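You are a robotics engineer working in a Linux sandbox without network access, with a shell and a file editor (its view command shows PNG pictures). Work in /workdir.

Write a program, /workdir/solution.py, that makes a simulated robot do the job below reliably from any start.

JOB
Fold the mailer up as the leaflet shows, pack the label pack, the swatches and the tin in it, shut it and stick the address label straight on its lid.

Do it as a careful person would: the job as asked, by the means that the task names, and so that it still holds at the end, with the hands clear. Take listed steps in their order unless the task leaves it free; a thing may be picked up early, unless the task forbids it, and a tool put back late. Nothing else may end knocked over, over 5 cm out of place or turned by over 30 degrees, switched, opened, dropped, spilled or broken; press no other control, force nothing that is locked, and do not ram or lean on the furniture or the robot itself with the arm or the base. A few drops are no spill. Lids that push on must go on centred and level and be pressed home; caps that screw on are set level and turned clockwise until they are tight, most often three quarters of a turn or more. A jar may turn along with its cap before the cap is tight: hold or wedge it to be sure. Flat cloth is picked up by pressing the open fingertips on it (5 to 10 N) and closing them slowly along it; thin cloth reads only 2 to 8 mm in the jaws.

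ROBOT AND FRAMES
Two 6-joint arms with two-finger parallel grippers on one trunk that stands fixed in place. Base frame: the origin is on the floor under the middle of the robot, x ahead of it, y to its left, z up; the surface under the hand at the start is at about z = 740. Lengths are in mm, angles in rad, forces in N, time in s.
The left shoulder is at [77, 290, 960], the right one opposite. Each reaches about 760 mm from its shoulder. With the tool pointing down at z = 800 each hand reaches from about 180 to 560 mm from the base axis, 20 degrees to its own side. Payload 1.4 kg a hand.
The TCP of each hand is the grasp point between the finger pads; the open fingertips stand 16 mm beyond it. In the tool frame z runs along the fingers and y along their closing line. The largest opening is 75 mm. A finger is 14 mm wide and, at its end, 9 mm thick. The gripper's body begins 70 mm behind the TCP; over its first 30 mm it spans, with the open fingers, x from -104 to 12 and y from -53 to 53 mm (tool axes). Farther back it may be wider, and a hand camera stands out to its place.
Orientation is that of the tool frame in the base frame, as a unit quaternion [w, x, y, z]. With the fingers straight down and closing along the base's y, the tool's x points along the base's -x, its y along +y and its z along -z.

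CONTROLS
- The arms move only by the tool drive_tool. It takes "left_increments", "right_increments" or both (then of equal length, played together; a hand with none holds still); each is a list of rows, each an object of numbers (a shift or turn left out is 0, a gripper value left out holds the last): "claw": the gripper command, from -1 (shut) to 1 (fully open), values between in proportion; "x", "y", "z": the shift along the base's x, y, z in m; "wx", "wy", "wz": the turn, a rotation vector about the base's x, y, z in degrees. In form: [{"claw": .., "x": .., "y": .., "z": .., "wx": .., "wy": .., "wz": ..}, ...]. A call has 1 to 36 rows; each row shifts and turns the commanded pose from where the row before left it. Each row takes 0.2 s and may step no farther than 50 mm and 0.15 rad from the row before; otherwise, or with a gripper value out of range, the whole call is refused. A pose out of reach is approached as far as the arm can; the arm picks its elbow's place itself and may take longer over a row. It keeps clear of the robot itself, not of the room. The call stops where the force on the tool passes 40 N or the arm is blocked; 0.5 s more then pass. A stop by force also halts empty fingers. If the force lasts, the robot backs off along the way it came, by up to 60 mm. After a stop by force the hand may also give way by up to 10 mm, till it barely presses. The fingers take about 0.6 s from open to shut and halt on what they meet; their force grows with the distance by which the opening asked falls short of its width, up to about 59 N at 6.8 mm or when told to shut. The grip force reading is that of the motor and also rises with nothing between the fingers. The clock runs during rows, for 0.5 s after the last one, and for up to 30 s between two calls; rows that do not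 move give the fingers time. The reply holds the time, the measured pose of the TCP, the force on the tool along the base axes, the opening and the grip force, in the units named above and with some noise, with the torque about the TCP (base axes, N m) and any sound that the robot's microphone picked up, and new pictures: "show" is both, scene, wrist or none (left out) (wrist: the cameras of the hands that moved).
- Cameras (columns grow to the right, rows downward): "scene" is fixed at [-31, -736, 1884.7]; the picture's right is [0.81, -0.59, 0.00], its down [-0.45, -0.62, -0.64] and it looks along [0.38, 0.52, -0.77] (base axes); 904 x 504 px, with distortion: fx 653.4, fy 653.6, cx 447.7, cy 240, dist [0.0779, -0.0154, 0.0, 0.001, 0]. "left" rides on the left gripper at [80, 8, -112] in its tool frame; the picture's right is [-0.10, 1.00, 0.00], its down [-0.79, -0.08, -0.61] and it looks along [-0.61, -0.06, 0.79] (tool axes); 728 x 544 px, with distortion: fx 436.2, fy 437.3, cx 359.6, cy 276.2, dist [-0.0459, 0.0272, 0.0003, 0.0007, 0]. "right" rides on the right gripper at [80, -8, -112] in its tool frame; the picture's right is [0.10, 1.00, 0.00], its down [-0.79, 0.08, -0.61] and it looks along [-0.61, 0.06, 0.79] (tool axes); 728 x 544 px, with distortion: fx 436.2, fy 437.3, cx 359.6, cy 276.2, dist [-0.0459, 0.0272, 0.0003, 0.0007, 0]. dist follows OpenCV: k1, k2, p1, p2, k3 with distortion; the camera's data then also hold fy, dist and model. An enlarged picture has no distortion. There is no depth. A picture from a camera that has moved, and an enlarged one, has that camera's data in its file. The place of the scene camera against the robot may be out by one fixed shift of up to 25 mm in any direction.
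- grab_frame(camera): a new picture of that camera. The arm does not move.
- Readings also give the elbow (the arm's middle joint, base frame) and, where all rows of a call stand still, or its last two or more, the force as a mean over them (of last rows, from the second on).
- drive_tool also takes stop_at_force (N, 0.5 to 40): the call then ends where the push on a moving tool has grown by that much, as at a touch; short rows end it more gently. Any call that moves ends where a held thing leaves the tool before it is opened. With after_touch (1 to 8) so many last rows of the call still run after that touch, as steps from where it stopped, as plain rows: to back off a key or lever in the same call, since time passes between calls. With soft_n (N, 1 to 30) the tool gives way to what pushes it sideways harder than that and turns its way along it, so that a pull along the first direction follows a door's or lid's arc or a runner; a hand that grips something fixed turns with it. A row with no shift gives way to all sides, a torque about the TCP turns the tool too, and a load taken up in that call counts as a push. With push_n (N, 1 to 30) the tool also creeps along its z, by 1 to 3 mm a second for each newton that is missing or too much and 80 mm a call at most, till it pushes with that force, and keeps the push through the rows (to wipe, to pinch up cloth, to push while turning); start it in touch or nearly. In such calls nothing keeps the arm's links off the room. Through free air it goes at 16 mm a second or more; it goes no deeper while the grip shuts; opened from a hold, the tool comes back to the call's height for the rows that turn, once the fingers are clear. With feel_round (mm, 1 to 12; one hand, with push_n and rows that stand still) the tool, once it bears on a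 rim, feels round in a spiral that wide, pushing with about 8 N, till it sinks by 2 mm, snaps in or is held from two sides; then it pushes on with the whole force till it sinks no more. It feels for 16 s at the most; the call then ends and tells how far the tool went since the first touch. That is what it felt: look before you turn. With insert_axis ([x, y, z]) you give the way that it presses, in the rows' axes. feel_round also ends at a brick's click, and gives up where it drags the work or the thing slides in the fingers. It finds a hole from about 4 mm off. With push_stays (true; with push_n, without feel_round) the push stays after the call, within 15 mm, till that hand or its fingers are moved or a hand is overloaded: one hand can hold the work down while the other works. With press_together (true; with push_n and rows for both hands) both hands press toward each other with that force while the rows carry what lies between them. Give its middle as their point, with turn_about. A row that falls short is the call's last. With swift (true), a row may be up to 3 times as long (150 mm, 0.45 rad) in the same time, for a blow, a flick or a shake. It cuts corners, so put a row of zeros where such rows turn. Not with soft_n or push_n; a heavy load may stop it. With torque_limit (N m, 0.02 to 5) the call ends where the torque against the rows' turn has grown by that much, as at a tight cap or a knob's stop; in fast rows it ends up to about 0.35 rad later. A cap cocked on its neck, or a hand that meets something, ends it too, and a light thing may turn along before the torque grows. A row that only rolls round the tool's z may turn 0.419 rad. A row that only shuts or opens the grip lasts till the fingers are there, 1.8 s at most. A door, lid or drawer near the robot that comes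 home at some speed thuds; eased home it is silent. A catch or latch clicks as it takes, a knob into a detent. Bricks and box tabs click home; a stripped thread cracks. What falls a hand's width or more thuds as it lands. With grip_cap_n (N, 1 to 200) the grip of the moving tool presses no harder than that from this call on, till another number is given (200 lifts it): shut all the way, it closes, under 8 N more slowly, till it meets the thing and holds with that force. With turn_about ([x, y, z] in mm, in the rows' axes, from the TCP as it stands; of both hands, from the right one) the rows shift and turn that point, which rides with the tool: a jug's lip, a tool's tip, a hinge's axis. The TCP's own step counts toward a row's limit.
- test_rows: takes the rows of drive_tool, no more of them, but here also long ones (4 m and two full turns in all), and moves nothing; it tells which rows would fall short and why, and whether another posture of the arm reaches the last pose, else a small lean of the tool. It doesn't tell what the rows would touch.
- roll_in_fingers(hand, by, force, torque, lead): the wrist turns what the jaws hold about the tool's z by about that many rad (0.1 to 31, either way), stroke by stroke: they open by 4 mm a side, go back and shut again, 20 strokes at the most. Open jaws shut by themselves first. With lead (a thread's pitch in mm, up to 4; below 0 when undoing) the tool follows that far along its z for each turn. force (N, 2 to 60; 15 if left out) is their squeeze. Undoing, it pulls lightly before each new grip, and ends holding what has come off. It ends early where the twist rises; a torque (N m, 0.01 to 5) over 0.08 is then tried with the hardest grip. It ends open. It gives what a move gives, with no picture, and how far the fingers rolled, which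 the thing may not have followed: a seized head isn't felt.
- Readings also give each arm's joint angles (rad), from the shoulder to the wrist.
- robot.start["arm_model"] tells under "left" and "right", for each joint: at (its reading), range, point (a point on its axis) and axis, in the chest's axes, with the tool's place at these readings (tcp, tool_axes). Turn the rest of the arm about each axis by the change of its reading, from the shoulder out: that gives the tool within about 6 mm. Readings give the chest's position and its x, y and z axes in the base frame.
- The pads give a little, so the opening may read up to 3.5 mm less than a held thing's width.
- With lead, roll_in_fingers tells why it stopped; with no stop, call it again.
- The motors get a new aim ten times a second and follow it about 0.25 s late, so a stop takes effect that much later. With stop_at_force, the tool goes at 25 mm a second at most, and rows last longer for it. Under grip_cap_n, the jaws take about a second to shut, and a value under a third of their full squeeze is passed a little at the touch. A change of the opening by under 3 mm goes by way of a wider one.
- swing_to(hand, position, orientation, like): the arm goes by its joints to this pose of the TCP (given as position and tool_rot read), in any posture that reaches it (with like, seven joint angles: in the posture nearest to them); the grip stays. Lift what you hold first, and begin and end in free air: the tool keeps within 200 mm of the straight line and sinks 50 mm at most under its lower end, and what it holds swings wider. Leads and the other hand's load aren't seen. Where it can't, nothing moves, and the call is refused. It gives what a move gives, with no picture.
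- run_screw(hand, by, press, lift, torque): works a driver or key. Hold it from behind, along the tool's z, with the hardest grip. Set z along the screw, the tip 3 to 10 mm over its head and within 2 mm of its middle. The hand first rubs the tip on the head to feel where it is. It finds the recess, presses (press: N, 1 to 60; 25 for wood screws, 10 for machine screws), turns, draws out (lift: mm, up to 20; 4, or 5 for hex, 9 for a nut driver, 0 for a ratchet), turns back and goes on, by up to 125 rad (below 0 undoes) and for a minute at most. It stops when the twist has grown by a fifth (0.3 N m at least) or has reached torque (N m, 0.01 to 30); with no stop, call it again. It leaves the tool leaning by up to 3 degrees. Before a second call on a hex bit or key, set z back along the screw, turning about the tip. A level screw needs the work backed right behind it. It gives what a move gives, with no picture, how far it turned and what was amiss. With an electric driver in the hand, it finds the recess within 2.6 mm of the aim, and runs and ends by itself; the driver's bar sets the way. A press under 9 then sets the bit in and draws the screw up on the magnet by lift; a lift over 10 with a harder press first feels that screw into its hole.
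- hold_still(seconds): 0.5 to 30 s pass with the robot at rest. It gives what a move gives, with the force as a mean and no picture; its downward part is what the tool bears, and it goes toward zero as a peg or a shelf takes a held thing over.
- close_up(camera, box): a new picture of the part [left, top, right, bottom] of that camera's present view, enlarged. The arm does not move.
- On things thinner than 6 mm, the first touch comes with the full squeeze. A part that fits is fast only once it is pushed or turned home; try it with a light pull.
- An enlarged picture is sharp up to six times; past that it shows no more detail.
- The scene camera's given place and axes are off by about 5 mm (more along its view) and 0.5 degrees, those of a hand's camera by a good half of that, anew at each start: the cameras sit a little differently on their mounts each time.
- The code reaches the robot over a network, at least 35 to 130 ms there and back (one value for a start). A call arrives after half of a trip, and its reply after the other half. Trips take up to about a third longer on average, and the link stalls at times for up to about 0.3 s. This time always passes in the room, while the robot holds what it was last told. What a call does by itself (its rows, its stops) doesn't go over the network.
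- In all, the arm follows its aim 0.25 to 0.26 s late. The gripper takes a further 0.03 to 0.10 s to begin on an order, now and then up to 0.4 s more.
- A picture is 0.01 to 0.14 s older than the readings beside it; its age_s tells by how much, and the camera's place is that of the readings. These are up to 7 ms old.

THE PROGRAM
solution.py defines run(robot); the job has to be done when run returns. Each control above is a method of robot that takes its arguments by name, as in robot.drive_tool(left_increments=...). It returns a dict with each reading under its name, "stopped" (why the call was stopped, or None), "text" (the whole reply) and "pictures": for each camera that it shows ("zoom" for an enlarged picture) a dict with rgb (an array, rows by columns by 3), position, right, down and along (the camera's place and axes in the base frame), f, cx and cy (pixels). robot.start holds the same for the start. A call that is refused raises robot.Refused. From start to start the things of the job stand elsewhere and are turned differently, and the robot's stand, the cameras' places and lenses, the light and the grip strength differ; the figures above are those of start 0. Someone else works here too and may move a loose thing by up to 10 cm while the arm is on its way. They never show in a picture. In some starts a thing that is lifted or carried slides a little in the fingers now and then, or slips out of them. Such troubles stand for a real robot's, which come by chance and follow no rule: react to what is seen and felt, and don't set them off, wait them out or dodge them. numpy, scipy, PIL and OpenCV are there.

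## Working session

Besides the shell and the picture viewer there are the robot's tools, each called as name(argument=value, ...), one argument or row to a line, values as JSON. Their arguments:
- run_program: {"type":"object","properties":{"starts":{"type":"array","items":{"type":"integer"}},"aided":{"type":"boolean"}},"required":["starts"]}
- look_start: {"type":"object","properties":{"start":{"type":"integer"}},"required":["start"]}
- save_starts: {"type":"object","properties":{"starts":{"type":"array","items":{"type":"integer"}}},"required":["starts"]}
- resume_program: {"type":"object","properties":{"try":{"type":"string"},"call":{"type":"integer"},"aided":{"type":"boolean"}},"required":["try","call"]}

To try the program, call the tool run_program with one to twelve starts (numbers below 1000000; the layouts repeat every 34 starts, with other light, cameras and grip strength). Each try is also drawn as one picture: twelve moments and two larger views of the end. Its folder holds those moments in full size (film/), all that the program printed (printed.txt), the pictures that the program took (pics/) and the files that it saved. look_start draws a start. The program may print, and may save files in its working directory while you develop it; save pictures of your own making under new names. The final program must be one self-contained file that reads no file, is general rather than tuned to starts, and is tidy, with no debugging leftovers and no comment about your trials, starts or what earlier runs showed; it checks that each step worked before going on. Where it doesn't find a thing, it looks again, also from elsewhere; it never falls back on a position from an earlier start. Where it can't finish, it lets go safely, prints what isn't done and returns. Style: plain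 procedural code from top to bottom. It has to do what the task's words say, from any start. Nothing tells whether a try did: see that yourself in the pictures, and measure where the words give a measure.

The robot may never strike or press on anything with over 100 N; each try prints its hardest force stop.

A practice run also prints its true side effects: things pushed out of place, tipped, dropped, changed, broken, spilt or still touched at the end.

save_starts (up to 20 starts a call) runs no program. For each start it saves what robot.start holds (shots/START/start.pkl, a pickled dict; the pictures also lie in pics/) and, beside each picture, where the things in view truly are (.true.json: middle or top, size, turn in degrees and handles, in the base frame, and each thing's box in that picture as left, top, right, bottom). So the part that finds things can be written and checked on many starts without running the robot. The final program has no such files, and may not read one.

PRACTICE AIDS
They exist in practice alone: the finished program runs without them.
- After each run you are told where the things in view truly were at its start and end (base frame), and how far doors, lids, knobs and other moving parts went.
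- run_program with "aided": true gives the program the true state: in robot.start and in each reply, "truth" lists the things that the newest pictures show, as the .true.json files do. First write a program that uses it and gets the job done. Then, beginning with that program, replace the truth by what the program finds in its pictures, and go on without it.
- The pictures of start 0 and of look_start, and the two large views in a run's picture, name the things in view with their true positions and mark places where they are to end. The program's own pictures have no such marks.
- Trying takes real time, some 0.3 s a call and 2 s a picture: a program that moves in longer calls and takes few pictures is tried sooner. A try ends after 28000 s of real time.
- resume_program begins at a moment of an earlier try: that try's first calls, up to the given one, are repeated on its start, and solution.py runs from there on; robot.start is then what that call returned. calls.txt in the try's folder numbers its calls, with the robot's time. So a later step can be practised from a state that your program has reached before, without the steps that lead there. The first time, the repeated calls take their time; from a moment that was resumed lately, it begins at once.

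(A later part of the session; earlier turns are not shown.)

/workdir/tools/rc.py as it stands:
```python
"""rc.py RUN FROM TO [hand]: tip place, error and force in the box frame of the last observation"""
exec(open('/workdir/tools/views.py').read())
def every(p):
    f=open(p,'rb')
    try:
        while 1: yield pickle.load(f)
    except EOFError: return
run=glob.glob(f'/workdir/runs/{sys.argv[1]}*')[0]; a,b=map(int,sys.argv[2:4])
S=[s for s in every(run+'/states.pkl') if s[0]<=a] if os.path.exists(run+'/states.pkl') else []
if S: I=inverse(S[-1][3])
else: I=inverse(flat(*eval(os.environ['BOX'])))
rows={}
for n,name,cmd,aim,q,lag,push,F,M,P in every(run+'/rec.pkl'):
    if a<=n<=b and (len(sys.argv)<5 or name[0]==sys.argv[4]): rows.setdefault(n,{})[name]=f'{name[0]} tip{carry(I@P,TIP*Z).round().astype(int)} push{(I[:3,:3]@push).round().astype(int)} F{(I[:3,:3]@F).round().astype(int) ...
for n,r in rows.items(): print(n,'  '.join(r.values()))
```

```bash
cd /workdir; cat src/a_core.py
```

```text
import re
from contextlib import suppress
from types import SimpleNamespace

import cv2
import numpy as np
from scipy.optimize import least_squares
from scipy.spatial.transform import Rotation

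# Lengths are in mm and forces in N. Angles given by hand are in degrees.
TABLE = 740.0
CARD = 3.0
HANDS = ("left", "right")
X, Y, Z = np.eye(3)


class Trouble(Exception):
    """A step that cannot be finished."""


class Stopped(Trouble):
    """A move that the robot broke off."""


# ---------------------------------------------------------------- geometry

def rotation(vector):
    return cv2.Rodrigues(np.asarray(vector, float))[0]


def rotation_vector(matrix):
    return Rotation.from_matrix(matrix).as_rotvec()


def frame(matrix=np.eye(3), point=(0, 0, 0)):
    result = np.eye(4)
    result[:3, :3] = matrix
    result[:3, 3] = point
    return result


def shift(x=0.0, y=0.0, z=0.0):
    return frame(point=(x, y, z))


def turn(axis, degrees, point=(0, 0, 0)):
    matrix = rotation(unit(axis) * np.radians(degrees))
    return frame(matrix, np.asarray(point, float) - matrix @ point)


def flat(x, y, yaw, z=TABLE):
    return shift(x, y, z) @ turn(Z, yaw)


def yaw_of(pose):
    return np.degrees(np.arctan2(pose[1, 0], pose[0, 0]))


def wrap(degrees):
    return (degrees + 180) % 360 - 180


def unit(vector):
    return np.asarray(vector, float) / np.linalg.norm(vector)


def inverse(pose):
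    return frame(pose[:3, :3].T, -pose[:3, :3].T @ pose[:3, 3])


def carry(pose, points):
    return np.asarray(points, float) @ pose[:3, :3].T + pose[:3, 3]


def difference(goal, pose):
    return np.r_[goal[:3, 3] - pose[:3, 3], rotation_vector(goal[:3, :3] @ pose[:3, :3].T)]


def between(first, second, part):
    step = difference(second, first) * part
    return frame(rotation(step[3:]) @ first[:3, :3], first[:3, 3] + step[:3])


# ---------------------------------------------------------------- arms

JOINTS = [0, 1, 3, 4, 5, 6]
TIP = 16.0
STIFFNESS = np.array([80, 80, 80, 10, 10, 10.0])
PLAY = np.array([3.5, 2.0, 1.3, 3.0, 4.2, 4.0]) / 1000
FRICTION = np.array([[5, 26, 17, 22, 15, 18], [5, 22, 16, 22, 15, 18]]) / 1000
SAG = np.array([0, 0.6, 4.0, 4.5, 6.0, 0]) / 1000
ERROR_SPREAD = np.array([0.02, 0.02, 0.025, 0.035, 0.035, 0.06] + [0.008, 0.016, 0.008] + [4.0] * 3
                        + [0.005] * 3 + [3.0] * 3 + [0.0025] * 3 + [0.005] * 3)


def make_arm(start, name):
    model = start["arm_model"][name]
    chest = np.array([0, 0, round(start["chest position"][2])])
    axes = np.array(model["axis"])[JOINTS]
    arm = SimpleNamespace(
        name=name, side=1 if name == "left" else -1,
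        zero=np.array(model["at"])[JOINTS], limits=np.array(model["range"])[JOINTS],
        points=np.array(model["point"])[JOINTS] + chest,
        axes=axes / np.linalg.norm(axes, axis=1)[:, None],
        tool=frame(Rotation.from_matrix(np.array(model["tool_axes"]).T).as_matrix(),
                   np.array(model["tcp"]) + chest),
        error=np.zeros(len(ERROR_SPREAD)), lag=np.zeros(6), opening=75.0,
        push=np.zeros(3), touch=TIP * Z, resting=0, taken_from=None)
    arm.joints = arm.zero.copy()
    arm.lens = inverse(read_pose(start, name)) @ camera_pose(start["pictures"][name])
    return arm


def read_pose(reply, name):
    w, x, y, z = reply[name + "_tool_rot"]
    return frame(Rotation.from_quat([x, y, z, w]).as_matrix(), reply[name + "_position"])


def chain(arm, joints):
    """The tool's pose by the robot's own model, with each joint's axis and a point on it."""
    matrix, offset = np.eye(3), np.zeros(3)
    axes, points = np.empty((6, 3)), np.empty((6, 3))
    for i in range(6):
        axes[i], points[i] = matrix @ arm.axes[i], matrix @ arm.points[i] + offset
        matrix = matrix @ rotation(arm.axes[i] * (joints[i] - arm.zero[i]))
        offset = points[i] - matrix @ arm.points[i]
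    return frame(matrix, offset) @ arm.tool, axes, points


def jacobian(pose, axes, points):
    return np.vstack([np.cross(axes, pose[:3, 3] - points).T, axes.T])


def weight_torques(pose, axes, points):
    middles = np.array([points[0], (points[1] + points[2]) / 2, (points[2] + points[3]) / 2,
                        points[4], points[4], (2 * points[5] + pose[:3, 3]) / 3])
    weights = np.array([0, 1.3, 1.0, 0.8, 0, 0.8]) * 9.8e-3
    levers = (np.cumsum((middles * weights[:, None])[::-1], 0)[::-1]
              - points * np.cumsum(weights[::-1])[::-1, None])
    return axes[:, 1] * levers[:, 0] - axes[:, 0] * levers[:, 1]


def true_pose(arm, joints, lag, error=None):
    """Where the tool really is: the motors' angles with offsets, play and sag, on a leaning base."""
    error = arm.error if error is None else error
    bent = joints + error[:6] - (PLAY + error[18:]) * lag + SAG * weight_torques(*chain(arm, joints))
    lean = rotation(error[6:9])
    return frame(lean, arm.points[0] - lean @ arm.points[0] + error[9:12]) @ chain(arm, bent)[0]


def solve(arm, goal, seed, lag=None):
    """Joint angles for a pose (by the true model if lag is given) and how far they fall short."""
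    scale = np.array([1, 1, 1, 200, 200, 200.0])
    joints = np.array(seed, float)
    for _ in range(40):
        links = chain(arm, joints)
        miss = difference(goal, links[0] if lag is None else true_pose(arm, joints, lag)) * scale
        if np.abs(miss).max() < 0.05:
            break
        slope = jacobian(*links) * scale[:, None]
        step = np.linalg.solve(slope.T @ slope + 9 * np.eye(6), slope.T @ miss)
        joints = np.clip(joints + step * min(1, 0.4 / (np.abs(step).max() + 1e-9)), *arm.limits.T)
    return joints, np.linalg.norm(miss)


def take_readings(job, reply):
    job.reply = reply
    for arm in job.arms:
        if arm.name + "_position" in reply:
            before = arm.joints
            arm.joints = solve(arm, read_pose(reply, arm.name),
                               np.array(reply[arm.name + "_joint angles"])[JOINTS])[0]
            arm.moved = arm.joints - before
            arm.width = reply[arm.name + "_width"]
            arm.force = np.array(reply[arm.name + "_wrist_force"])
            arm.pose = true_pose(arm, arm.joints, arm.lag)


def reset_command(job, arm):
    """Set the arm's commanded pose to where it stands, so that the command is known."""
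    pose = chain(arm, arm.joints)[0]
    x, y, z, w = Rotation.from_matrix(pose[:3, :3]).as_quat()
    arm.command = arm.joints.copy()
    take_readings(job, job.robot.swing_to(hand=arm.name, position=pose[:3, 3].tolist(),
                                          orientation=[float(w), float(x), float(y), float(z)]))


def take_over(job, arm, reset=True):
    if reset:
        reset_command(job, arm)
    arm.aim, arm.goal, arm.push, arm.touch = arm.command.copy(), arm.pose, np.zeros(3), TIP * Z


def point(pose, opening=None, push=(0, 0, 0), speed=None):
    """A waypoint: the tool's pose, the opening, the force to press with and the speed to it."""
    return SimpleNamespace(pose=pose, opening=opening, push=np.asarray(push, float), speed=speed)


def as_point(way):
    return way if isinstance(way, SimpleNamespace) else point(way)


def plan_steps(arms, paths, speed):
    """Cut the arms' paths into rows of equal number: (pose, opening, push) for each."""
    states = [(arm.goal, arm.opening, arm.push) for arm in arms]
    steps = [[] for _ in arms]
    for stage in range(max(len(path) for path in paths)):
        goals, count = [], 1
        for (pose, opening, push), path in zip(states, paths):
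            way = as_point(path[stage]) if stage < len(path) else point(pose, push=push)
            goal = (way.pose, opening if way.opening is None else way.opening, way.push)
            gap = difference(goal[0], pose)
            length = max(np.linalg.norm(gap[:3]), 260 * np.linalg.norm(gap[3:]))
            count = max(count, int(np.ceil(length / (0.2 * (way.speed or speed)) - 0.05)))
            goals.append(goal)
        for rows, state, goal in zip(steps, states, goals):
            for part in np.arange(1, count + 1) / count:
                rows.append((between(state[0], goal[0], part), goal[1], state[2] + (goal[2] - state[2]) * part))
        states = goals
    return steps


def joint_commands(arm, steps):
    """Commands that lead each joint by its friction, and by the torque for the wanted push."""
    commands = []
    for pose, opening, push in steps:
        joints, short = solve(arm, pose, arm.aim, arm.lag)
        if short > 6:
            raise Trouble(f"the {arm.name} hand cannot reach {np.round(pose[:3, 3])}")
        arm.lag = np.clip(arm.lag + (joints - arm.aim) / 0.003, -1, 1)
        arm.aim = solve(arm, pose, joints, arm.lag)[0]
        arm.resting = arm.resting + 1 if np.allclose(pose, arm.goal) and not push.any() else 0
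        arm.goal, arm.opening, arm.push = pose, opening, push
        commands.append((np.clip(arm.aim + lead_of(arm) * (0.3 if arm.resting else 1), *arm.limits.T), opening))
    return commands


def lead_of(arm):
    return arm.lag * np.where(arm.lag > 0, FRICTION[1], FRICTION[0]) + strain(arm, arm.aim, arm.push)


def strain(arm, joints, push):
    """How far the command must lie beyond the joints for the hand to press with this force."""
    pose, axes, points = chain(arm, joints)
    return np.cross(axes, carry(pose, arm.touch) - points) @ push / 1000 / STIFFNESS


def rows_for(arms, stages):
    """Rows of drive_tool for each arm, and for each row the stage that it belongs to."""
    rows, owners = [[] for _ in arms], []
    starts = [chain(arm, arm.command)[0] for arm in arms]
    for number, stage in enumerate(stages):
        ends = [chain(arm, joints)[0] for arm, (joints, _) in zip(arms, stage)]
        gaps = [difference(end, start) for end, start in zip(ends, starts)]
        count = int(max(max(np.linalg.norm(gap[:3]) / 49, np.linalg.norm(gap[3:]) / 0.148) for gap in gaps)) + 1
        if len(owners) + count > 36:
            break
        for own, gap, (_, opening) in zip(rows, gaps, stage):
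            values = np.r_[gap[:3] / 1000, np.degrees(gap[3:])] / count
            row = dict(zip(("x", "y", "z", "wx", "wy", "wz"), values.tolist()))
            own += [dict(row, claw=float(np.clip(opening / 37.5 - 1, -1, 1)))] * count
        owners += [number] * count
        starts = ends
    return rows, owners


def send(job, arms, commands, **options):
    """Play joint commands. Card that is being folded may lose touch with the jaws, which breaks
    a call off; the move then goes on from there. A stop makes both arms drop their commands."""
    stages = list(zip(*commands))
    while stages:
        rows, owners = rows_for(arms, stages)
        reply = job.robot.drive_tool(**{arm.name + "_increments": own for arm, own in zip(arms, rows)}, **options)
        take_readings(job, reply)
        job.clicks += reply["text"].count("click")
        overloaded = max(np.linalg.norm(arm.force) for arm in job.arms) > 38
        if not (reply["stopped"] or overloaded or "out of reach" in reply["text"]):
            for arm, (joints, _) in zip(arms, stages[owners[-1]]):
                arm.command = joints
            stages = stages[owners[-1] + 1:]
            continue
        idle = [arm for arm in job.arms if all(arm is not busy for busy in arms)]
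        held = [(arm.command, arm.opening) for arm in idle]
        lost = re.search(r"row (\d+).*held thing left", reply["stopped"] or "")
        for arm in job.arms:
            reset_command(job, arm)
        if not lost:
            for arm in arms:
                take_over(job, arm, reset=False)
            if idle and idle[0].push.any() and np.linalg.norm(idle[0].force) < 30:
                send(job, idle, [held])
            elif idle:
                take_over(job, idle[0], reset=False)
            raise Stopped("the arm was stopped: " + (reply["stopped"] or "it could not go on"))
        stages = [(*stage, *held) for stage in stages[owners[int(lost.group(1)) - 1]:]]
        arms = [*arms, *idle]


def move(job, *pairs, speed=120, within=None, **options):
    """Move arms along their paths together: move(job, arm, path, other arm, its path)."""
    arms = pairs[0::2]
    paths = [path if isinstance(path, list) else [path] for path in pairs[1::2]]
    steps = plan_steps(arms, paths, speed)
    send(job, arms, [joint_commands(arm, own) for arm, own in zip(arms, steps)], **options)
    for _ in range(4 if within else 0):
        off = [arm for arm in arms if not arm.push.any() and np.linalg.norm(arm.force) < 7
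               and np.linalg.norm(carry(arm.goal, TIP * Z) - carry(arm.pose, TIP * Z)) > within]
        if not off:
            break
        send(job, off, [[(trim(arm), arm.opening)] for arm in off])


def trim(arm):
    """A command that takes up what the joints still lack."""
    lack = arm.aim - arm.joints
    needed = np.abs(lack) > np.array([0.0012, 0.0012, 0.0015, 0.0025, 0.003, 0.006])
    onward = np.sign(lack) * arm.lag > 0.9
    band = np.where(lack > 0, FRICTION[1], FRICTION[0])
    command = np.where(onward, arm.command + lack, arm.aim + np.sign(lack) * band * 0.8)
    arm.lag = np.where(needed, np.sign(lack), arm.lag)
    arm.aim = solve(arm, arm.goal, arm.aim, arm.lag)[0]
    return np.clip(np.where(needed, command, 0.8 * arm.command + 0.2 * arm.joints), *arm.limits.T)


def swing(job, *pairs, speed=0.55):
    """Move arms by their joints through free air: swing(job, arm, pose, other arm, its pose)."""
    arms, goals = pairs[0::2], pairs[1::2]
    ends = [solve(arm, goal, posture(arm, goal), arm.lag)[0] for arm, goal in zip(arms, goals)]
    count = max(int(np.abs(end - arm.aim).max() / (0.2 * speed)) + 1 for arm, end in zip(arms, ends))
    paths = [[true_pose(arm, arm.aim + (end - arm.aim) * k / count, arm.lag) for k in range(1, count)] + [goal]
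             for arm, end, goal in zip(arms, ends, goals)]
    move(job, *(item for pair in zip(arms, paths) for item in pair), speed=400)


def posture(arm, goal):
    """A plain elbow-up posture to begin the search for a far pose from."""
    wrist = carry(goal, [-44, 0, -167]) - arm.points[0]
    heading = np.arctan2(wrist[1], wrist[0])
    roll = wrap(np.degrees(np.arctan2(-goal[0, 1], goal[1, 1]) - heading))
    return np.array([-arm.side * heading, 0.6, 1.5, 1.0, 1.57, np.radians(np.clip(roll, -110, 110)) * arm.side])


def hand(place, heading=0.0, lean=(0, 0, 0), grip=(0, 0, TIP)):
    """The tool's pose with its point `grip` at `place`. The fingers point down, the camera looks
    toward `heading`, and then the hand leans toward the direction of `lean` by its length in degrees."""
    pose = turn(Z, heading) @ frame(np.diag([-1.0, 1, -1]))
    if np.any(lean):
        pose = turn(np.cross(Z, lean), np.linalg.norm(lean)) @ pose
    return shift(*place) @ pose @ shift(*-np.asarray(grip, float))
```

```bash
cd /workdir; cat src/c_plan.py; sed -n 1,140p src/d_fold.py
```

```text
# ---------------------------------------------------------------- where to work

PACKED = {"label pack": SimpleNamespace(hand=0, down=-40, final=-42, heading=90, lean=26),
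          "swatches": SimpleNamespace(hand=0, down=22, final=0, heading=90, lean=22),
          "tin": SimpleNamespace(hand=1, down=52, final=52, heading=180, lean=0)}
RIM = edge_points([OUTLINE], 0, 14)[0]
HANDS_AT_SIDES = np.array([(side * x, y, 0) for side in (-1, 1)
                           for x, y in ((324, -7), (324, 50), (324, 111), (313, -70), (252, 189))])
HAND_AT_FRONT = np.array([(x, -222, 0) for x in (50, 90, 130, 170)])


def distances(mask):
    """Each cell's distance from a mask, negative within it."""
    outside, inside = (cv2.distanceTransform(part.astype(np.uint8), cv2.DIST_L2, 5) for part in (~mask, mask))
    return (outside - inside) * STEP


def value_at(plan, points):
    cells = plan_cell(points, STEP)
    return plan[np.clip(cells[..., 1], 0, plan.shape[0] - 1), np.clip(cells[..., 0], 0, plan.shape[1] - 1)]


def covered(poses, outline):
    mask = np.zeros(floor_plan(STEP).shape[:2], np.uint8)
    for pose in poses:
        cv2.fillPoly(mask, [plan_cell(carry(pose, np.c_[outline, np.zeros(len(outline))]), STEP)], 1)
    return mask > 0


def rectangle(half_width, near, far):
    return np.array([(-half_width, near), (half_width, near), (half_width, far), (-half_width, far)])


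def plan_places(job, views):
    """Choose three places clear of all that stands on the table: to fold the front wall, to fold the
    sides, and to pack and shut the mailer."""
    table, job.edge = map_table(job, views)
    plan = floor_plan(STEP)
    loose = np.array([job.things[name][:3, 3] for name in PACKED])
    blocked = (table == 0) & (plan[..., 0] > job.edge + 40)
    blocked &= np.linalg.norm(plan[:, :, None] - loose, axis=-1).min(-1) > 68
    blocked = cv2.morphologyEx(blocked.astype(np.uint8), cv2.MORPH_OPEN, np.ones((5, 5), np.uint8)) > 0
    job.clearance = distances(blocked | covered([job.things["address label"]], rectangle(65, -30, 90)))

    def cost(poses, points, margin):
        points = np.vstack([carry(pose, points) for pose in poses])
        return np.max(np.maximum(margin - value_at(job.clearance, points), 0))

    def sweep(first):
        turned = flat(*carry(first, MIDDLE)[:2], yaw_of(job.box) + np.clip(
            wrap(yaw_of(first) - yaw_of(job.box)), -45, 45)) @ shift(*-MIDDLE)
        return course(job.box, turned)[1:] + course(turned, first, count=12)

    def cost_of_sides(place):
        x, y, yaw = place
        return (cost([flat(*place)], np.vstack([RIM, HANDS_AT_SIDES]), 22) + 2 * max(0, job.edge + 72 - x)
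                + abs(x - 390) / 10 + abs(y + 15) / 15 + abs(yaw + 94) / 2)

    def cost_of_front(choice):
        first, bulge = choice
        return (cost([first], np.vstack([RIM, HAND_AT_FRONT * (first[0, 0], 1, 0)]), 25) + 0.5 * cost(sweep(first), RIM, 20) + 2 * max(0, job.edge + 75 - first[0, 3])
                + cost(course(first, job.second, bulge, 13), RIM, 15) + abs(wrap(yaw_of(first) - yaw_of(job.box))) / 7
                + bulge / 10 + np.linalg.norm(carry(first, MIDDLE)[:2] - (400, 0)) / 12)

    job.second = flat(*min(((x, y, yaw) for x in range(365, 416, 10) for y in range(-70, 71, 10)
                            for yaw in (-100, -94, -88, -82)), key=cost_of_sides))
    job.first, job.bulge = min(((flat(x, y, yaw) @ shift(*-MIDDLE), bulge) for x in range(370, 441, 15)
                                for y in range(-80, 81, 20) for yaw in (0, 180) for bulge in (0, 25, 50)),
                               key=cost_of_front)
    job.third = flat(np.clip(job.edge + 64, 385, 405), 0, -90)
    job.swept = distances(covered(sweep(job.first) + course(job.first, job.second, job.bulge, 13), OUTLINE)
                          | covered([job.second], rectangle(262, -20, 50)) | covered([job.third], rectangle(195, -60, 200)))
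    sideways = [pose[1, 3] for pose in job.things.values()]
    job.sides = min(-335, *sideways), max(335, *sideways)


def parking_spot(job, arm, name):
    """A place on the table within easy reach, away from the mailer's way and from the other things."""
    plan = floor_plan(STEP)
    reach = np.linalg.norm(plan[..., :2] - arm.points[0][:2], axis=-1)
    others = np.min([np.linalg.norm(plan - job.things[other][:3, 3], axis=-1) for other in PACKED if other != name], 0)
    room = np.minimum.reduce([job.swept - 45, job.clearance - 75, others - 85, np.full(reach.shape, 40)])
    allowed = ((abs(reach - 365) < 90) & (plan[..., 0] > max(330, job.edge + 50)) & (plan[..., 1] * arm.side > 0)
               & (plan[..., 1] > job.sides[0]) & (plan[..., 1] < job.sides[1]))
    worth = room - np.linalg.norm(plan - job.things[name][:3, 3], axis=-1) / 40
    return plan[allowed][np.argmax(worth[allowed])]


# ---------------------------------------------------------------- folding

CREASE = 0.03
OUTER, TOP, INNER = 63.0, 6.8, 60.1


def arm_at(job, side):
    """The arm on that side of the mailer, when its front wall faces the robot."""
    return job.arms[side > 0]


def direction(out, angle):
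    return np.asarray(out, float) * np.cos(np.radians(angle)) + Z * np.sin(np.radians(angle))


def toward_robot(job, along):
    return along * (1 if (job.box[:3, :3] @ along)[0] < 0 else -1)


def placed(job, pose, opening=None, push=(0, 0, 0), speed=None):
    """A waypoint given in the mailer's frame."""
    return point(job.box @ pose, opening, job.box[:3, :3] @ np.asarray(push, float), speed)


def spring(length, angle, rest=0.0):
    """The torque with which a crease of this length resists being folded on from its rest."""
    return CREASE * length * min(angle - rest, 7 + 0.44 * (angle - min(rest, 0)))


def hold_down(job, arm, place, heading, lean, opening=75, force=20):
    pose = job.box @ hand(place, heading, lean)
    pose = on_table(pose, opening, CARD + 1)
    go_above(job, arm, pose, opening, 90)
    press_down(job, force, arm, pose)


def hold_base(job, side):
    hold_down(job, arm_at(job, side), (side * 54, 24, 0), 90 + side * 90, side * 30 * X, 42, 22)


def pinch_up(job, arm, edge, out, heading, span=66, angle=35, force=22):
    """Raise a flap that lies flat: one finger presses behind its crease, the other takes its edge."""
    out, across = np.asarray(out, float), np.cross(out, Z)
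    inner = -np.sign(hand((0, 0, 0), heading)[:3, 1] @ out)

    def plan(lean):
        pose = hand(edge - out * span / 2, heading, toward_robot(job, across) * lean)
        pose = on_table(job.box @ turn(across, -3, edge) @ pose, span + 10, 1)
        pivot = carry(pose, (0, inner * (span / 2 + 3), TIP))
        return [point(way, push=-force * Z) for way in (pose, turn(job.box[:3, :3] @ across, angle + 3, pivot) @ pose)]

    pose = within_reach(arm, plan, (0, 10, 14, 20, 28, 36))[0].pose
    go_above(job, arm, pose, min(75, span + 10), 70)
    move(job, arm, [shift(z=25) @ pose, point(shift(z=9) @ pose, speed=40)], within=2, grip_cap_n=13)
    move(job, arm, [point(pose, speed=18), point(pose, push=-3 * Z), point(pose, push=-12 * Z)])
    arm.touch = np.array([0, inner * span / 2, TIP])
    move(job, arm, [point(pose, push=-12 * Z), point(pose, 0, push=-12 * Z)])
    arm.touch = np.array([0, inner * (arm.width / 2 + 6), TIP])
    raised = turn(job.box[:3, :3] @ across, angle, carry(pose, arm.touch)) @ pose
    move(job, arm, [point(pose, push=-force * Z), point(raised, push=-force * Z)], speed=150)

    move(job, arm, [point(raised, 75, push=-7 * Z), point(raised), shift(z=70) @ raised], grip_cap_n=200)
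    arm.touch = TIP * Z


def approach_edge(job, arm, pose, out, opening):
    """Come down beside a raised flap's edge without touching the table."""
    before = shift(*job.box[:3, :3] @ out * 12) @ pose
    go_above(job, arm, before, opening, 70)
    move(job, arm, point(shift(z=12) @ before, speed=80), within=2)
    move(job, arm, point(before, speed=25), within=2)


def lay_over(job, arm, hinge, out, size, heading, start, end, binding=0.0, lean=30):
    """Take a raised flap by its edge with the shut fingers and lay it over, so that it springs back upright.
    Past 135 degrees it may take `binding` newtons more for each degree."""
    length, width = size
    out, across = np.asarray(out, float), np.cross(out, Z)
    axis = direction(out, 90 - lean)
    lifting = np.linspace(start, 95 - lean, 5) if start < 85 - lean else np.array([start - 8])
    angles = np.r_[lifting, np.linspace(lifting[-1], end, 7)[1:]]

    def plan(aside):
        upright = turn(across, -lean) @ hand((0, 0, 0), heading, toward_robot(job, across) * aside)
        corners = carry(upright, [(x, y, TIP) for x in (-7, 7) for y in (-6.5, 6.5)])
        rim = corners[np.argsort(corners @ direction(out, 180 - lean))[2:]].mean(0)
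        bite = min(13, (length * np.sin(np.radians(start)) - 5 - rim[2] + corners[:, 2].min()) / axis[2])
        path = []
        for angle in angles:
            along, normal = direction(out, angle), direction(out, angle + 90)
            depth = np.interp(angle, [min(start, 40), 75 - lean, 95 - lean, 125 - lean], [bite, bite - 3.5, bite - 3, 12])
            place = along * length - axis * depth if angle < 90 - lean else along * (length - depth)
            corner = rim if angle < 90 else corners[np.argmax(corners @ normal)]
            pose = shift(*(hinge + place - normal * CARD / 2 - corner + across * (corner @ across))) @ upright
            push = spring(width, max(angle, start), start) / (length - 12) + binding * max(0, angle - 135)
            path.append(placed(job, pose, push=normal * push))
        return path

    def reached():
        corners = carry(inverse(job.box) @ arm.pose, [(x, y, TIP) for x in (-7, 7) for y in (-6.5, 6.5)]) - hinge
        return np.degrees(np.arctan2(corners[:, 2], corners @ out)
                          + CARD / 2 / np.hypot(corners[:, 2], corners @ out)).max()

    path = within_reach(arm, plan)
    approach_edge(job, arm, path[0].pose, out, 0)
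    move(job, arm, path[:-6], speed=50)

    move(job, arm, path[-6:], speed=70)
    MARK(job,f'over{reached():.0f}',arm)
    for _ in range(4):
        if reached() > end - 2 or np.linalg.norm(arm.force) > 27:
            break
        move(job, arm, point(arm.goal, push=arm.push + 3.5 * unit(arm.push)))
        MARK(job,f'more{reached():.0f}',arm)
    away = shift(*job.box[:3, :3] @ out * 20 + Z * 70) @ path[-5].pose
    move(job, arm, [point(way.pose, push=way.push / 3) for way in path[:-6:-1]] + [away])


def pinch_front(job):
    """With the front wall to one side, the hand on that side raises it."""
    far = np.sign(job.box[0, 0])
    pinch_up(job, job.arms[int(far > 0)], np.array([-50 * far, -121.6, 0]), -Y, 90 - 90 * far)
    return {"front": job.angles["front"] + 10}


def lay_front(job):
    far = np.sign(job.box[0, 0])
    holder, arm = job.arms[::int(far)]
    hold_down(job, holder, (-45 * far, 26, 0), -90, 36 * Y, force=22)
    lay_over(job, arm, np.array([62 * far, -59, CARD / 2]), -Y, (62.6, 190), 90 - 90 * far,
             job.angles["front"], 161 if job.angles["front"] < 70 else 164, 0.35)
    let_up(job, holder)
    return {"front": 85, ("front ear", -1): -30, ("front ear", 1): -30}


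def grip_front(job, arm, side):
    """Hold the front wall upright, and the mailer on the table by it."""
    def grip(angle):
        return job.box @ panel_pose("front", {"front": angle}) @ inverse(
            panel_pose("front", {"front": 90})) @ hand((side * 52, -59, 38), 90 + side * 90, side * 28 * X)
```

```bash
cd /workdir; awk -F'[[ ]' '$2>=40 && $2<=152' runs/095_start75/log.txt | cut -c1-200; ls runs/095_start75 | head -30
```

```text
[46 65s] survey 19 edge 196 first [370. -55.] 180 0 second [365. -70.] -88 [2, 3, 2, 1]
[50 94s] ==> (360,-91,-93) sh0.96
[57 104s] park label pack [385.5 232.3] [416. 284.] 0
[65 113s] ==> (361,-90,-94) sh1.00
[75 128s] park tin [ 268.9 -370.6] [ 332. -432.] 0
[83 139s] ==> (361,-92,-94) sh1.00
[91 158s] ==> (350,-60,-154) sh0.98
[99 174s] ==> (356,-53,-178) sh0.94
[107 188s] ==> (370,-54,-179) sh0.99
[114 205s]    ~ left hand out of reach, approached as far as the arm can: row 1 (row 1: the arm would meet the robot's body; short by 7.0 mm and 0.017 rad)
[116 207s] TROUBLE pinch_front () the arm was stopped: it could not go on
[123 216s] ==> (370,-64,-178) sh1.00 t+:-4
[132 254s]    ~ left hand out of reach, approached as far as the arm can: row 1 (row 1: the arm would meet the robot's body; short by 21.0 mm and 0.07 rad)
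[134 256s] TROUBLE pinch_front () the arm was stopped: it could not go on
[141 265s] ==> (370,-75,-177) sh0.95
[148 297s]    ~ left hand out of reach, approached as far as the arm can: row 1 (row 1: the arm would meet the robot's body; short by 11.0 mm and 0.052 rad)
[150 299s] TROUBLE pinch_front () the arm was stopped: it could not go on
calls.txt
film
film.png
job.pkl
log.txt
pics
printed.txt
rec.pkl
solution.py
start.pkl
states.pkl
views.pkl
```

```bash
cd /workdir; cat src/c_act.py; cat src/g_main.py
```

```text
# ---------------------------------------------------------------- holding and folding

SURVEY = [(310, 440, 950, -50, -5, 0), (310, 260, 950, 50, 5, 0), (440, 290, 1040, 10, 25, 0),
          (330, 190, 1000, -40, 15, 0)]
CLOSE = [(330, 105, 860, 60, -15, 40), (370, 100, 880, 40, -30, 10), (380, 185, 860, -10, 30, -30),
         (360, 200, 880, -60, 40, 35), (410, 160, 850, -70, 45, -35), (290, 170, 890, -140, -10, 0)]
BULK = [(85, 0, -120), (-44, 0, -167)] + [(x, y, -75) for x in (-104, 10) for y in (-53, 53)]
TRUNK = [(170, 485, 850)] + [(170, 485, 1100)] * 5
REST = (340, 280, 950, -62, 30, 0)
ELSEWHERE = [(0, 0, 0, 0, 0, 0), (35, 15, 20, 15, 0, 0), (15, 50, 0, 12, 0, 0)]


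def viewpoint(arm, x, y, z, heading, back, aside):
    """A pose to look from, given for the left hand and mirrored for the right one."""
    heading *= arm.side
    return hand((x, y * arm.side, z), heading, carry(turn(Z, heading), (-back, aside * arm.side, 0)))


def look_from(job, place, *arms):
    swing(job, *(item for arm in arms for item in (arm, viewpoint(arm, *place))))
    return look(job, *arms)


def rest_pose(arm):
    return viewpoint(arm, *REST)


def observe(job, expected=None):
    """Look at the mailer with the free hands. The creases for which an angle is expected have just been worked."""
    free = [arm for arm in job.arms if not arm.push.any()]
    for arm in free:
        arm.opening = 75
    views = look_from(job, REST, *free)
    fits = [fit_mailer(views, job.box, job.angles, expected or {})]
    if fits[0][2] < 0.6:
        views += look_from(job, SURVEY[3], *free)
        look_from(job, REST, *free)
        fits += [fit_mailer(views, box, job.angles, {**job.angles, **(expected or {})}) for box in (job.box, fits[0][0])]
    box, angles, share = max(fits, key=lambda fit: fit[2])
    CHECK(job,box,angles,share,expected)
    if share < 0.35:
        raise Trouble("the mailer could not be made out")
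    job.box, job.angles = box, angles


def set_down(job, arm, goal):
    move(job, arm, [shift(z=15) @ goal, point(shift(z=1) @ goal, speed=35), point(shift(z=1) @ goal, 75),
                    point(shift(z=2) @ goal), shift(z=25) @ goal, goal @ shift(z=-75)])
    arm.taken_from = None


def put_back(job, arm):
    """Bring a carried thing back to where it lay."""
    move(job, arm, shift(z=max(0, TABLE + 125 - arm.goal[2, 3])) @ arm.goal)
    swing(job, arm, shift(z=105) @ arm.taken_from)
    set_down(job, arm, arm.taken_from)


def withdraw(job):
    """Set down or let go of whatever the hands hold, and lift them clear."""
    for arm in job.arms:
        take_over(job, arm)
    for arm in job.arms:
        for back in (35, 0):
            try:
                if arm.taken_from is not None and arm.width > 30:
                    put_back(job, arm)
                elif arm.goal[2, 3] < TABLE + 190:
                    away = arm.goal @ shift(z=-back)
                    move(job, arm, [point(arm.goal, min(75, arm.width + 18)), point(arm.goal), shift(z=10) @ away,
                                    shift(z=80) @ away], grip_cap_n=200)
                break
            except (Trouble, job.robot.Refused):
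                take_over(job, arm)
        arm.taken_from = None


def go_above(job, arm, pose, opening, height):
    """Bring a hand through free air to just over a pose. A hand that rests near there makes way."""
    other = job.arms[arm.side > 0]
    if np.allclose(other.goal, rest_pose(other)) and pose[1, 3] * other.side > 20:
        swing(job, other, viewpoint(other, *SURVEY[0]))
    arm.opening = opening
    swing(job, arm, shift(z=height) @ pose)


def press_down(job, force, *pairs, within=None):
    """Set fingertips gently on the card or the table and keep pressing: press_down(job, force, arm, pose, ...)."""
    pairs = list(zip(pairs[0::2], pairs[1::2]))
    move(job, *(item for arm, pose in pairs for item in (
        arm, [shift(z=22) @ pose, point(shift(z=8) @ pose, speed=40)])), within=within)
    move(job, *(item for arm, pose in pairs for item in (
        arm, [point(pose, speed=20), point(pose, push=-min(3, force / 2) * Z), point(pose, push=-force * Z)])))


def let_up(job, arm, height=70):
    move(job, arm, [point(arm.goal, push=arm.push / 3), point(arm.goal), shift(z=height) @ arm.goal])


def room_of(arm, path):
    """How far the joints stay from their limits, the elbow from straight and the hand from the trunk."""
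    ways = [as_point(way) for way in path]
    joints, room = posture(arm, ways[0].pose), np.inf
    for way in ways:
        joints, short = solve(arm, way.pose, joints)
        spare = np.minimum(joints - arm.limits[:, 0] - [0, 0, 0.6, 0, 0, 0], arm.limits[:, 1] - joints)
        commanded = chain(arm, joints + strain(arm, joints, way.push))[0]
        trunk = (np.abs(carry(commanded, BULK)) - TRUNK).max(1).min()
        room = min(room, trunk / 150, spare.min() if short < 1 else -0.7 - short / 100)
    return room


def within_reach(arm, make_path, leans=(0, 10, 20, 28, 36)):
    """The path for the least of these leans that leaves the joints enough room."""
    paths = [make_path(lean) for lean in leans]
    return paths[int(np.argmax([min(room_of(arm, path), 0.2) for path in paths]))]


def wrist_heading(arm, place):
    """The heading of the hand at a place when its wrist is not rolled."""
    away = np.asarray(place)[:2] - arm.points[0][:2]
    return np.degrees(np.arctan2(away[1], away[0]))


def reaching(arm, place, going=np.zeros(3)):
    """A hand that points down at a place, leaning toward its shoulder as far as its reach asks.
    If it is to slide that way, it also leans so that the fingertips trail the wrist."""
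    away = np.r_[np.asarray(place)[:2] - arm.points[0][:2], 0]
    inward, sideways = -unit(away), np.cross(Z, unit(away))
    lean = max(np.interp(np.linalg.norm(away), [440, 520, 590, 660], [0.01, 15, 30, 44]), 18 * going @ inward)
    return hand(place, wrist_heading(arm, place), inward * lean + sideways * 8 * (going @ sideways))


def on_table(pose, opening=0.0, height=0.0):
    """The pose raised or lowered till the lowest corner of the fingertips is at this height."""
    corners = carry(pose, [(x, y * (opening / 2 + 6.5), TIP) for x in (-7, 7) for y in (-1, 1)])
    return shift(z=TABLE + height - corners[:, 2].min()) @ pose


def slide_blank(job, move_by, turn_by, force=10, speed=75, radius=118):
    """One stroke of two fingertips that press on the flat blank. The card follows only in part."""
    middle = carry(job.box, MIDDLE)
    count = int(max(abs(turn_by) / 12, np.linalg.norm(move_by) / 40)) + 1
    starts, paths = [], []
    for arm in job.arms:
        places = np.array([middle + np.r_[move_by, 0] * part
                           + carry(turn(Z, turn_by * (part - 0.5)), arm.side * radius * Y)
                           for part in np.arange(count + 1) / count])
        ways = [unit(step) for step in np.gradient(places, axis=0)]
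        poses = [on_table(reaching(arm, place, way), 0, CARD + 1) for place, way in zip(places, ways)]
        starts += [arm, poses[0]]
        pushes = [force * (0.5 * way - Z) for way in ways]
        paths += [arm, [point(poses[0], push=(pushes[0] - force * Z) / 2), point(poses[0], push=pushes[0])]
                  + [point(pose, push=push) for pose, push in zip(poses[1:], pushes[1:])]
                  + [point(poses[-1], push=-force * Z), point(poses[-1], push=-force / 3 * Z), point(poses[-1]),
                     shift(z=50) @ poses[-1]]]
        arm.opening = 0
    swing(job, *(shift(z=50) @ item if k % 2 else item for k, item in enumerate(starts)))
    try:
        press_down(job, force, *starts)
        move(job, *paths, speed=speed)
    except Stopped:
        LOG('slide stopped',job.reply['text'][:80])
        move(job, *(item for arm in job.arms for item in (arm, shift(z=50) @ arm.goal)))


def bring_blank(job, goal):
    for _ in range(10):
        turn_by = wrap(yaw_of(goal) - yaw_of(job.box))
        move_by = (carry(goal, MIDDLE) - carry(job.box, MIDDLE))[:2]
        if abs(turn_by) < 4 and np.linalg.norm(move_by) < 12:
            return
        stroke = np.clip(turn_by / 0.68, -72, 72)
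        slide_blank(job, move_by * 1.1, stroke)
        job.box = shift(*move_by) @ job.box @ turn(Z, 0.66 * stroke, MIDDLE)
        observe(job)


# ---------------------------------------------------------------- the job

def is_shut(job):
    return job.angles["back"] + job.angles["lid"] > 172 and job.angles["tuck"] > 65


def is_loose(job, name):
    """Whether a crease can still move: a locked side wall holds its ears, and by them the front and back."""
    if name in ("front", "back"):
        return not job.locked
    return name in ("lid", "tuck") or name[0] == "wing" or name[1] not in job.locked


def settle(job, far, askew):
    """Bring the mailer to its working place, if it is farther off than this."""
    for _ in range(3):
        if (np.linalg.norm(job.box[:2, 3] - job.place[:2, 3]) < far
                and abs(wrap(yaw_of(job.box) - yaw_of(job.place))) < askew):
            return
        if is_shut(job):
            shift_shut_box(job, job.place)
            observe(job, {"lid": job.angles["lid"]})
        elif job.angles["front"] > 70 and job.angles["lid"] < 25:
            carry_box(job, job.place)
            observe(job)
        elif job.angles["front"] < 30:
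            bring_blank(job, job.place)


def attempt(job, step, *details, far=20, askew=5):
    """Try a step, then look at the mailer. A step gives the angles that it should have left creases at."""
    try:
        if not any(arm.push.any() for arm in job.arms):
            settle(job, far, askew)
        observe(job, step(job, *details))
    except Trouble as trouble:
        print(f"Trouble: {trouble}.")
        LOG('TROUBLE',step.__name__,details,str(trouble)[:110])
        withdraw(job)
        observe(job, {name: job.angles[name] for name in FOLDS if is_loose(job, name)})


def work(job, task, is_done, step, *details, tries=3, prepare=lambda: None, **limits):
    """Repeat a step till it is done."""
    for _ in range(tries):
        if not is_done():
            prepare()
            attempt(job, step, *details, **limits)
    if not is_done():
        raise Trouble(f"could not {task}")


def fold(job, crease, least, step, *details, **options):
    """Repeat a step till a crease stands at this angle or beyond."""
    name = crease if isinstance(crease, str) else f"{HANDS[crease[1] > 0]} {crease[0]}"
    work(job, f"fold the {name} flap", lambda: job.angles[crease] > least, step, *details, **options)


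def survey(job):
    """Find the blank, the things and the free room, and learn the arms' errors on the way."""
    for arm in job.arms:
        take_over(job, arm)
    missing = "the blank"
    for change in ELSEWHERE:
        views = [view for place in SURVEY + CLOSE + [REST] for view in look_from(job, np.add(place, change), *job.arms)]
        if learn_arms(job, views):
            found = {name: find_thing(job, views, name) for name in THINGS}
            job.things.update({name: pose for name, pose in found.items() if pose is not None})
            missing = " and ".join(f"the {name}" for name in THINGS if name not in job.things)
            if not missing:
                break
    else:
        raise Trouble(f"{missing} could not be found")
    label = job.things["address label"]
    if label[:2, 1] @ (label[:2, 3] - job.arms[1].points[0][:2]) < 0:
        job.things["address label"] = label @ turn(Z, 180)
    plan_places(job, views)


def fold_mailer(job):
    """Raise the front wall, turn it toward the robot, fold the ears in and lock the side walls over them."""
    job.place = job.first
    observe(job)
    for name in PACKED:
        work(job, f"move the {name} out of the way", lambda: is_parked(job, name), park, name,
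             tries=5, far=np.inf, askew=np.inf)
    fold(job, "front", 70, lay_front, tries=4, far=40, askew=9,
         prepare=lambda: fold(job, "front", 17.5, pinch_front, tries=8))
    if job.angles["front"] < 84:
        attempt(job, lay_front)
    job.place = job.second
    for side in (1, -1):
        fold(job, ("inner", side), 17, pinch_side, side, tries=8)
    for side in (1, -1):
        fold(job, ("back ear", side), 78, lay_back_ear, side, tries=4,
             prepare=lambda: fold(job, ("back ear", side), 19, pinch_back_ear, side, tries=8))
    for side in (1, -1):
        fold(job, ("front ear", side), 75, fold_front_ear, side)
    for side in (1, -1):
        work(job, "lock a side wall", lambda: side in job.locked, fold_side, side, far=12, askew=4,
             prepare=lambda: fold(job, ("inner", side), 13, pinch_side, side, tries=8))


def pack_things(job):
    job.place = job.third
    for name in PACKED:
        work(job, f"pack the {name}", lambda: name in job.packed, pack, name, tries=6, far=15, askew=4)


def shut_lid(job):
    exact = dict(far=12, askew=3)
    fold(job, "tuck", 74, fold_tuck, **exact)
    work(job, "crease the wings", lambda: min(job.angles["wing", -1], job.angles["wing", 1]) > 20,
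         crease_wings, **exact)
    fold(job, "lid", 25, lower_wings, **exact)
    work(job, "shut the lid", lambda: is_shut(job), push_lid)


def label_lid(job):
    job.place = flat(430, -10, -74)
    work(job, "lay the address label on the lid", lambda: job.labelled, stick_label, tries=4)
    attempt(job, rub_label, far=np.inf, askew=np.inf)
    off, askew = label_error(job) or (np.inf, np.inf)
    observe(job, {"lid": job.angles["lid"]})
    if off > 15 or askew > 6:
        raise Trouble("the address label does not lie straight in its place")
    if not is_shut(job):
        raise Trouble("the lid has come up again")


def run(robot):
    job = SimpleNamespace(robot=robot, arms=[make_arm(robot.start, name) for name in HANDS],
                          angles=dict.fromkeys(FOLDS, 0.0), things={}, clicks=0, locked=[], packed=[], roll=None,
                          labelled=False)
    take_readings(job, robot.start)
    steps = {"find the things": survey, "fold the mailer": fold_mailer, "pack it": pack_things,
             "shut it": shut_lid, "stick the address label on": label_lid}
    for task, step in list(steps.items()):
        try:
            step(job)
        except (Trouble, robot.Refused) as trouble:
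            print(f"Giving up: {trouble}. Not done: {', '.join(steps)}.")
            withdraw(job)
            return
        del steps[task]
    print("The mailer is folded, packed, shut and labelled.")
```

```bash
cd /workdir; python3 -W ignore tools/rc.py 095_start75 107 135 l | cut -c1-200; sed -n 108,120p runs/095_start75/calls.txt | cut -c1-300
```

```text
108 l tip[ 53 -90  70] push[0 0 0] F[ 2 -2 -1] w74.7
109 l tip[ 53 -89  12] push[0 0 0] F[-1  0  1] w74.7
110 l tip[ 54 -90  11] push[0 0 0] F[ 3 -3  0] w74.7
111 l tip[ 52 -88  13] push[0 0 0] F[ 1  0 -2] w74.7
112 l tip[ 52 -90   2] push[  0   0 -12] F[ 0  2 16] w74.5
113 l tip[ 53 -93   1] push[  0   0 -12] F[ 0  1 18] w60.9
114 l tip[ 53 -96  -1] push[  0   0 -22] F[ 0  1 24] w60.9
115 l tip[ 50 -92   3] push[  0   0 -22] F[ 1 -2  5] w60.2
116 l tip[ 50 -94   4] push[  0   0 -22] F[ 0 -1  3] w51.7
117 l tip[ 50 -95   4] push[0 0 0] F[ 0 -1  2] w42.8
118 l tip[ 50 -96   4] push[0 0 0] F[0 0 1] w32.1
119 l tip[ 53 -93 119] push[0 0 0] F[ 0 -1  0] w49.8
120 l tip[  23 -336  212] push[0 0 0] F[-2  0  1] w75.0
121 l tip[  22 -335  212] push[0 0 0] F[-2  0  0] w75.0
124 l tip[ 54 -77  71] push[0 0 0] F[ 2 -1  0] w75.0
125 l tip[ 53 -78  13] push[0 0 0] F[-1  0  1] w75.0
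126 l tip[ 53 -76  12] push[0 0 0] F[ 1 -3  0] w75.0
127 l tip[ 54 -80  13] push[0 0 0] F[ 2 -2 -1] w75.0
128 l tip[ 49 -77  15] push[0 0 0] F[ 3 -2  1] w75.0
129 l tip[ 48 -77  14] push[0 0 0] F[-1  2  2] w75.0
130 l tip[ 52 -80   2] push[  0   0 -12] F[-1  3 16] w74.5
131 l tip[ 53 -84   1] push[  0   0 -12] F[-1  1 16] w57.2
132 l tip[ 54 -83   1] push[  0   0 -22] F[-2 -1 20] w57.2
133 l tip[ 51 -82   3] push[  0   0 -22] F[ 0 -2  4] w56.5
134 l tip[ 51 -83   4] push[  0   0 -22] F[ 0 -1  3] w46.3
135 l tip[ 51 -84   4] push[0 0 0] F[ 1 -1  0] w35.3
108 193.3 s drive_tool
109 194.7 s drive_tool
110 195.7 s drive_tool
111 196.5 s drive_tool
112 198.2 s drive_tool
113 204.1 s drive_tool
114 204.9 s drive_tool
115 205.8 s swing_to
116 206.6 s swing_to
117 207.5 s swing_to
118 208.3 s swing_to
119 210.5 s drive_tool
120 214.9 s drive_tool
```

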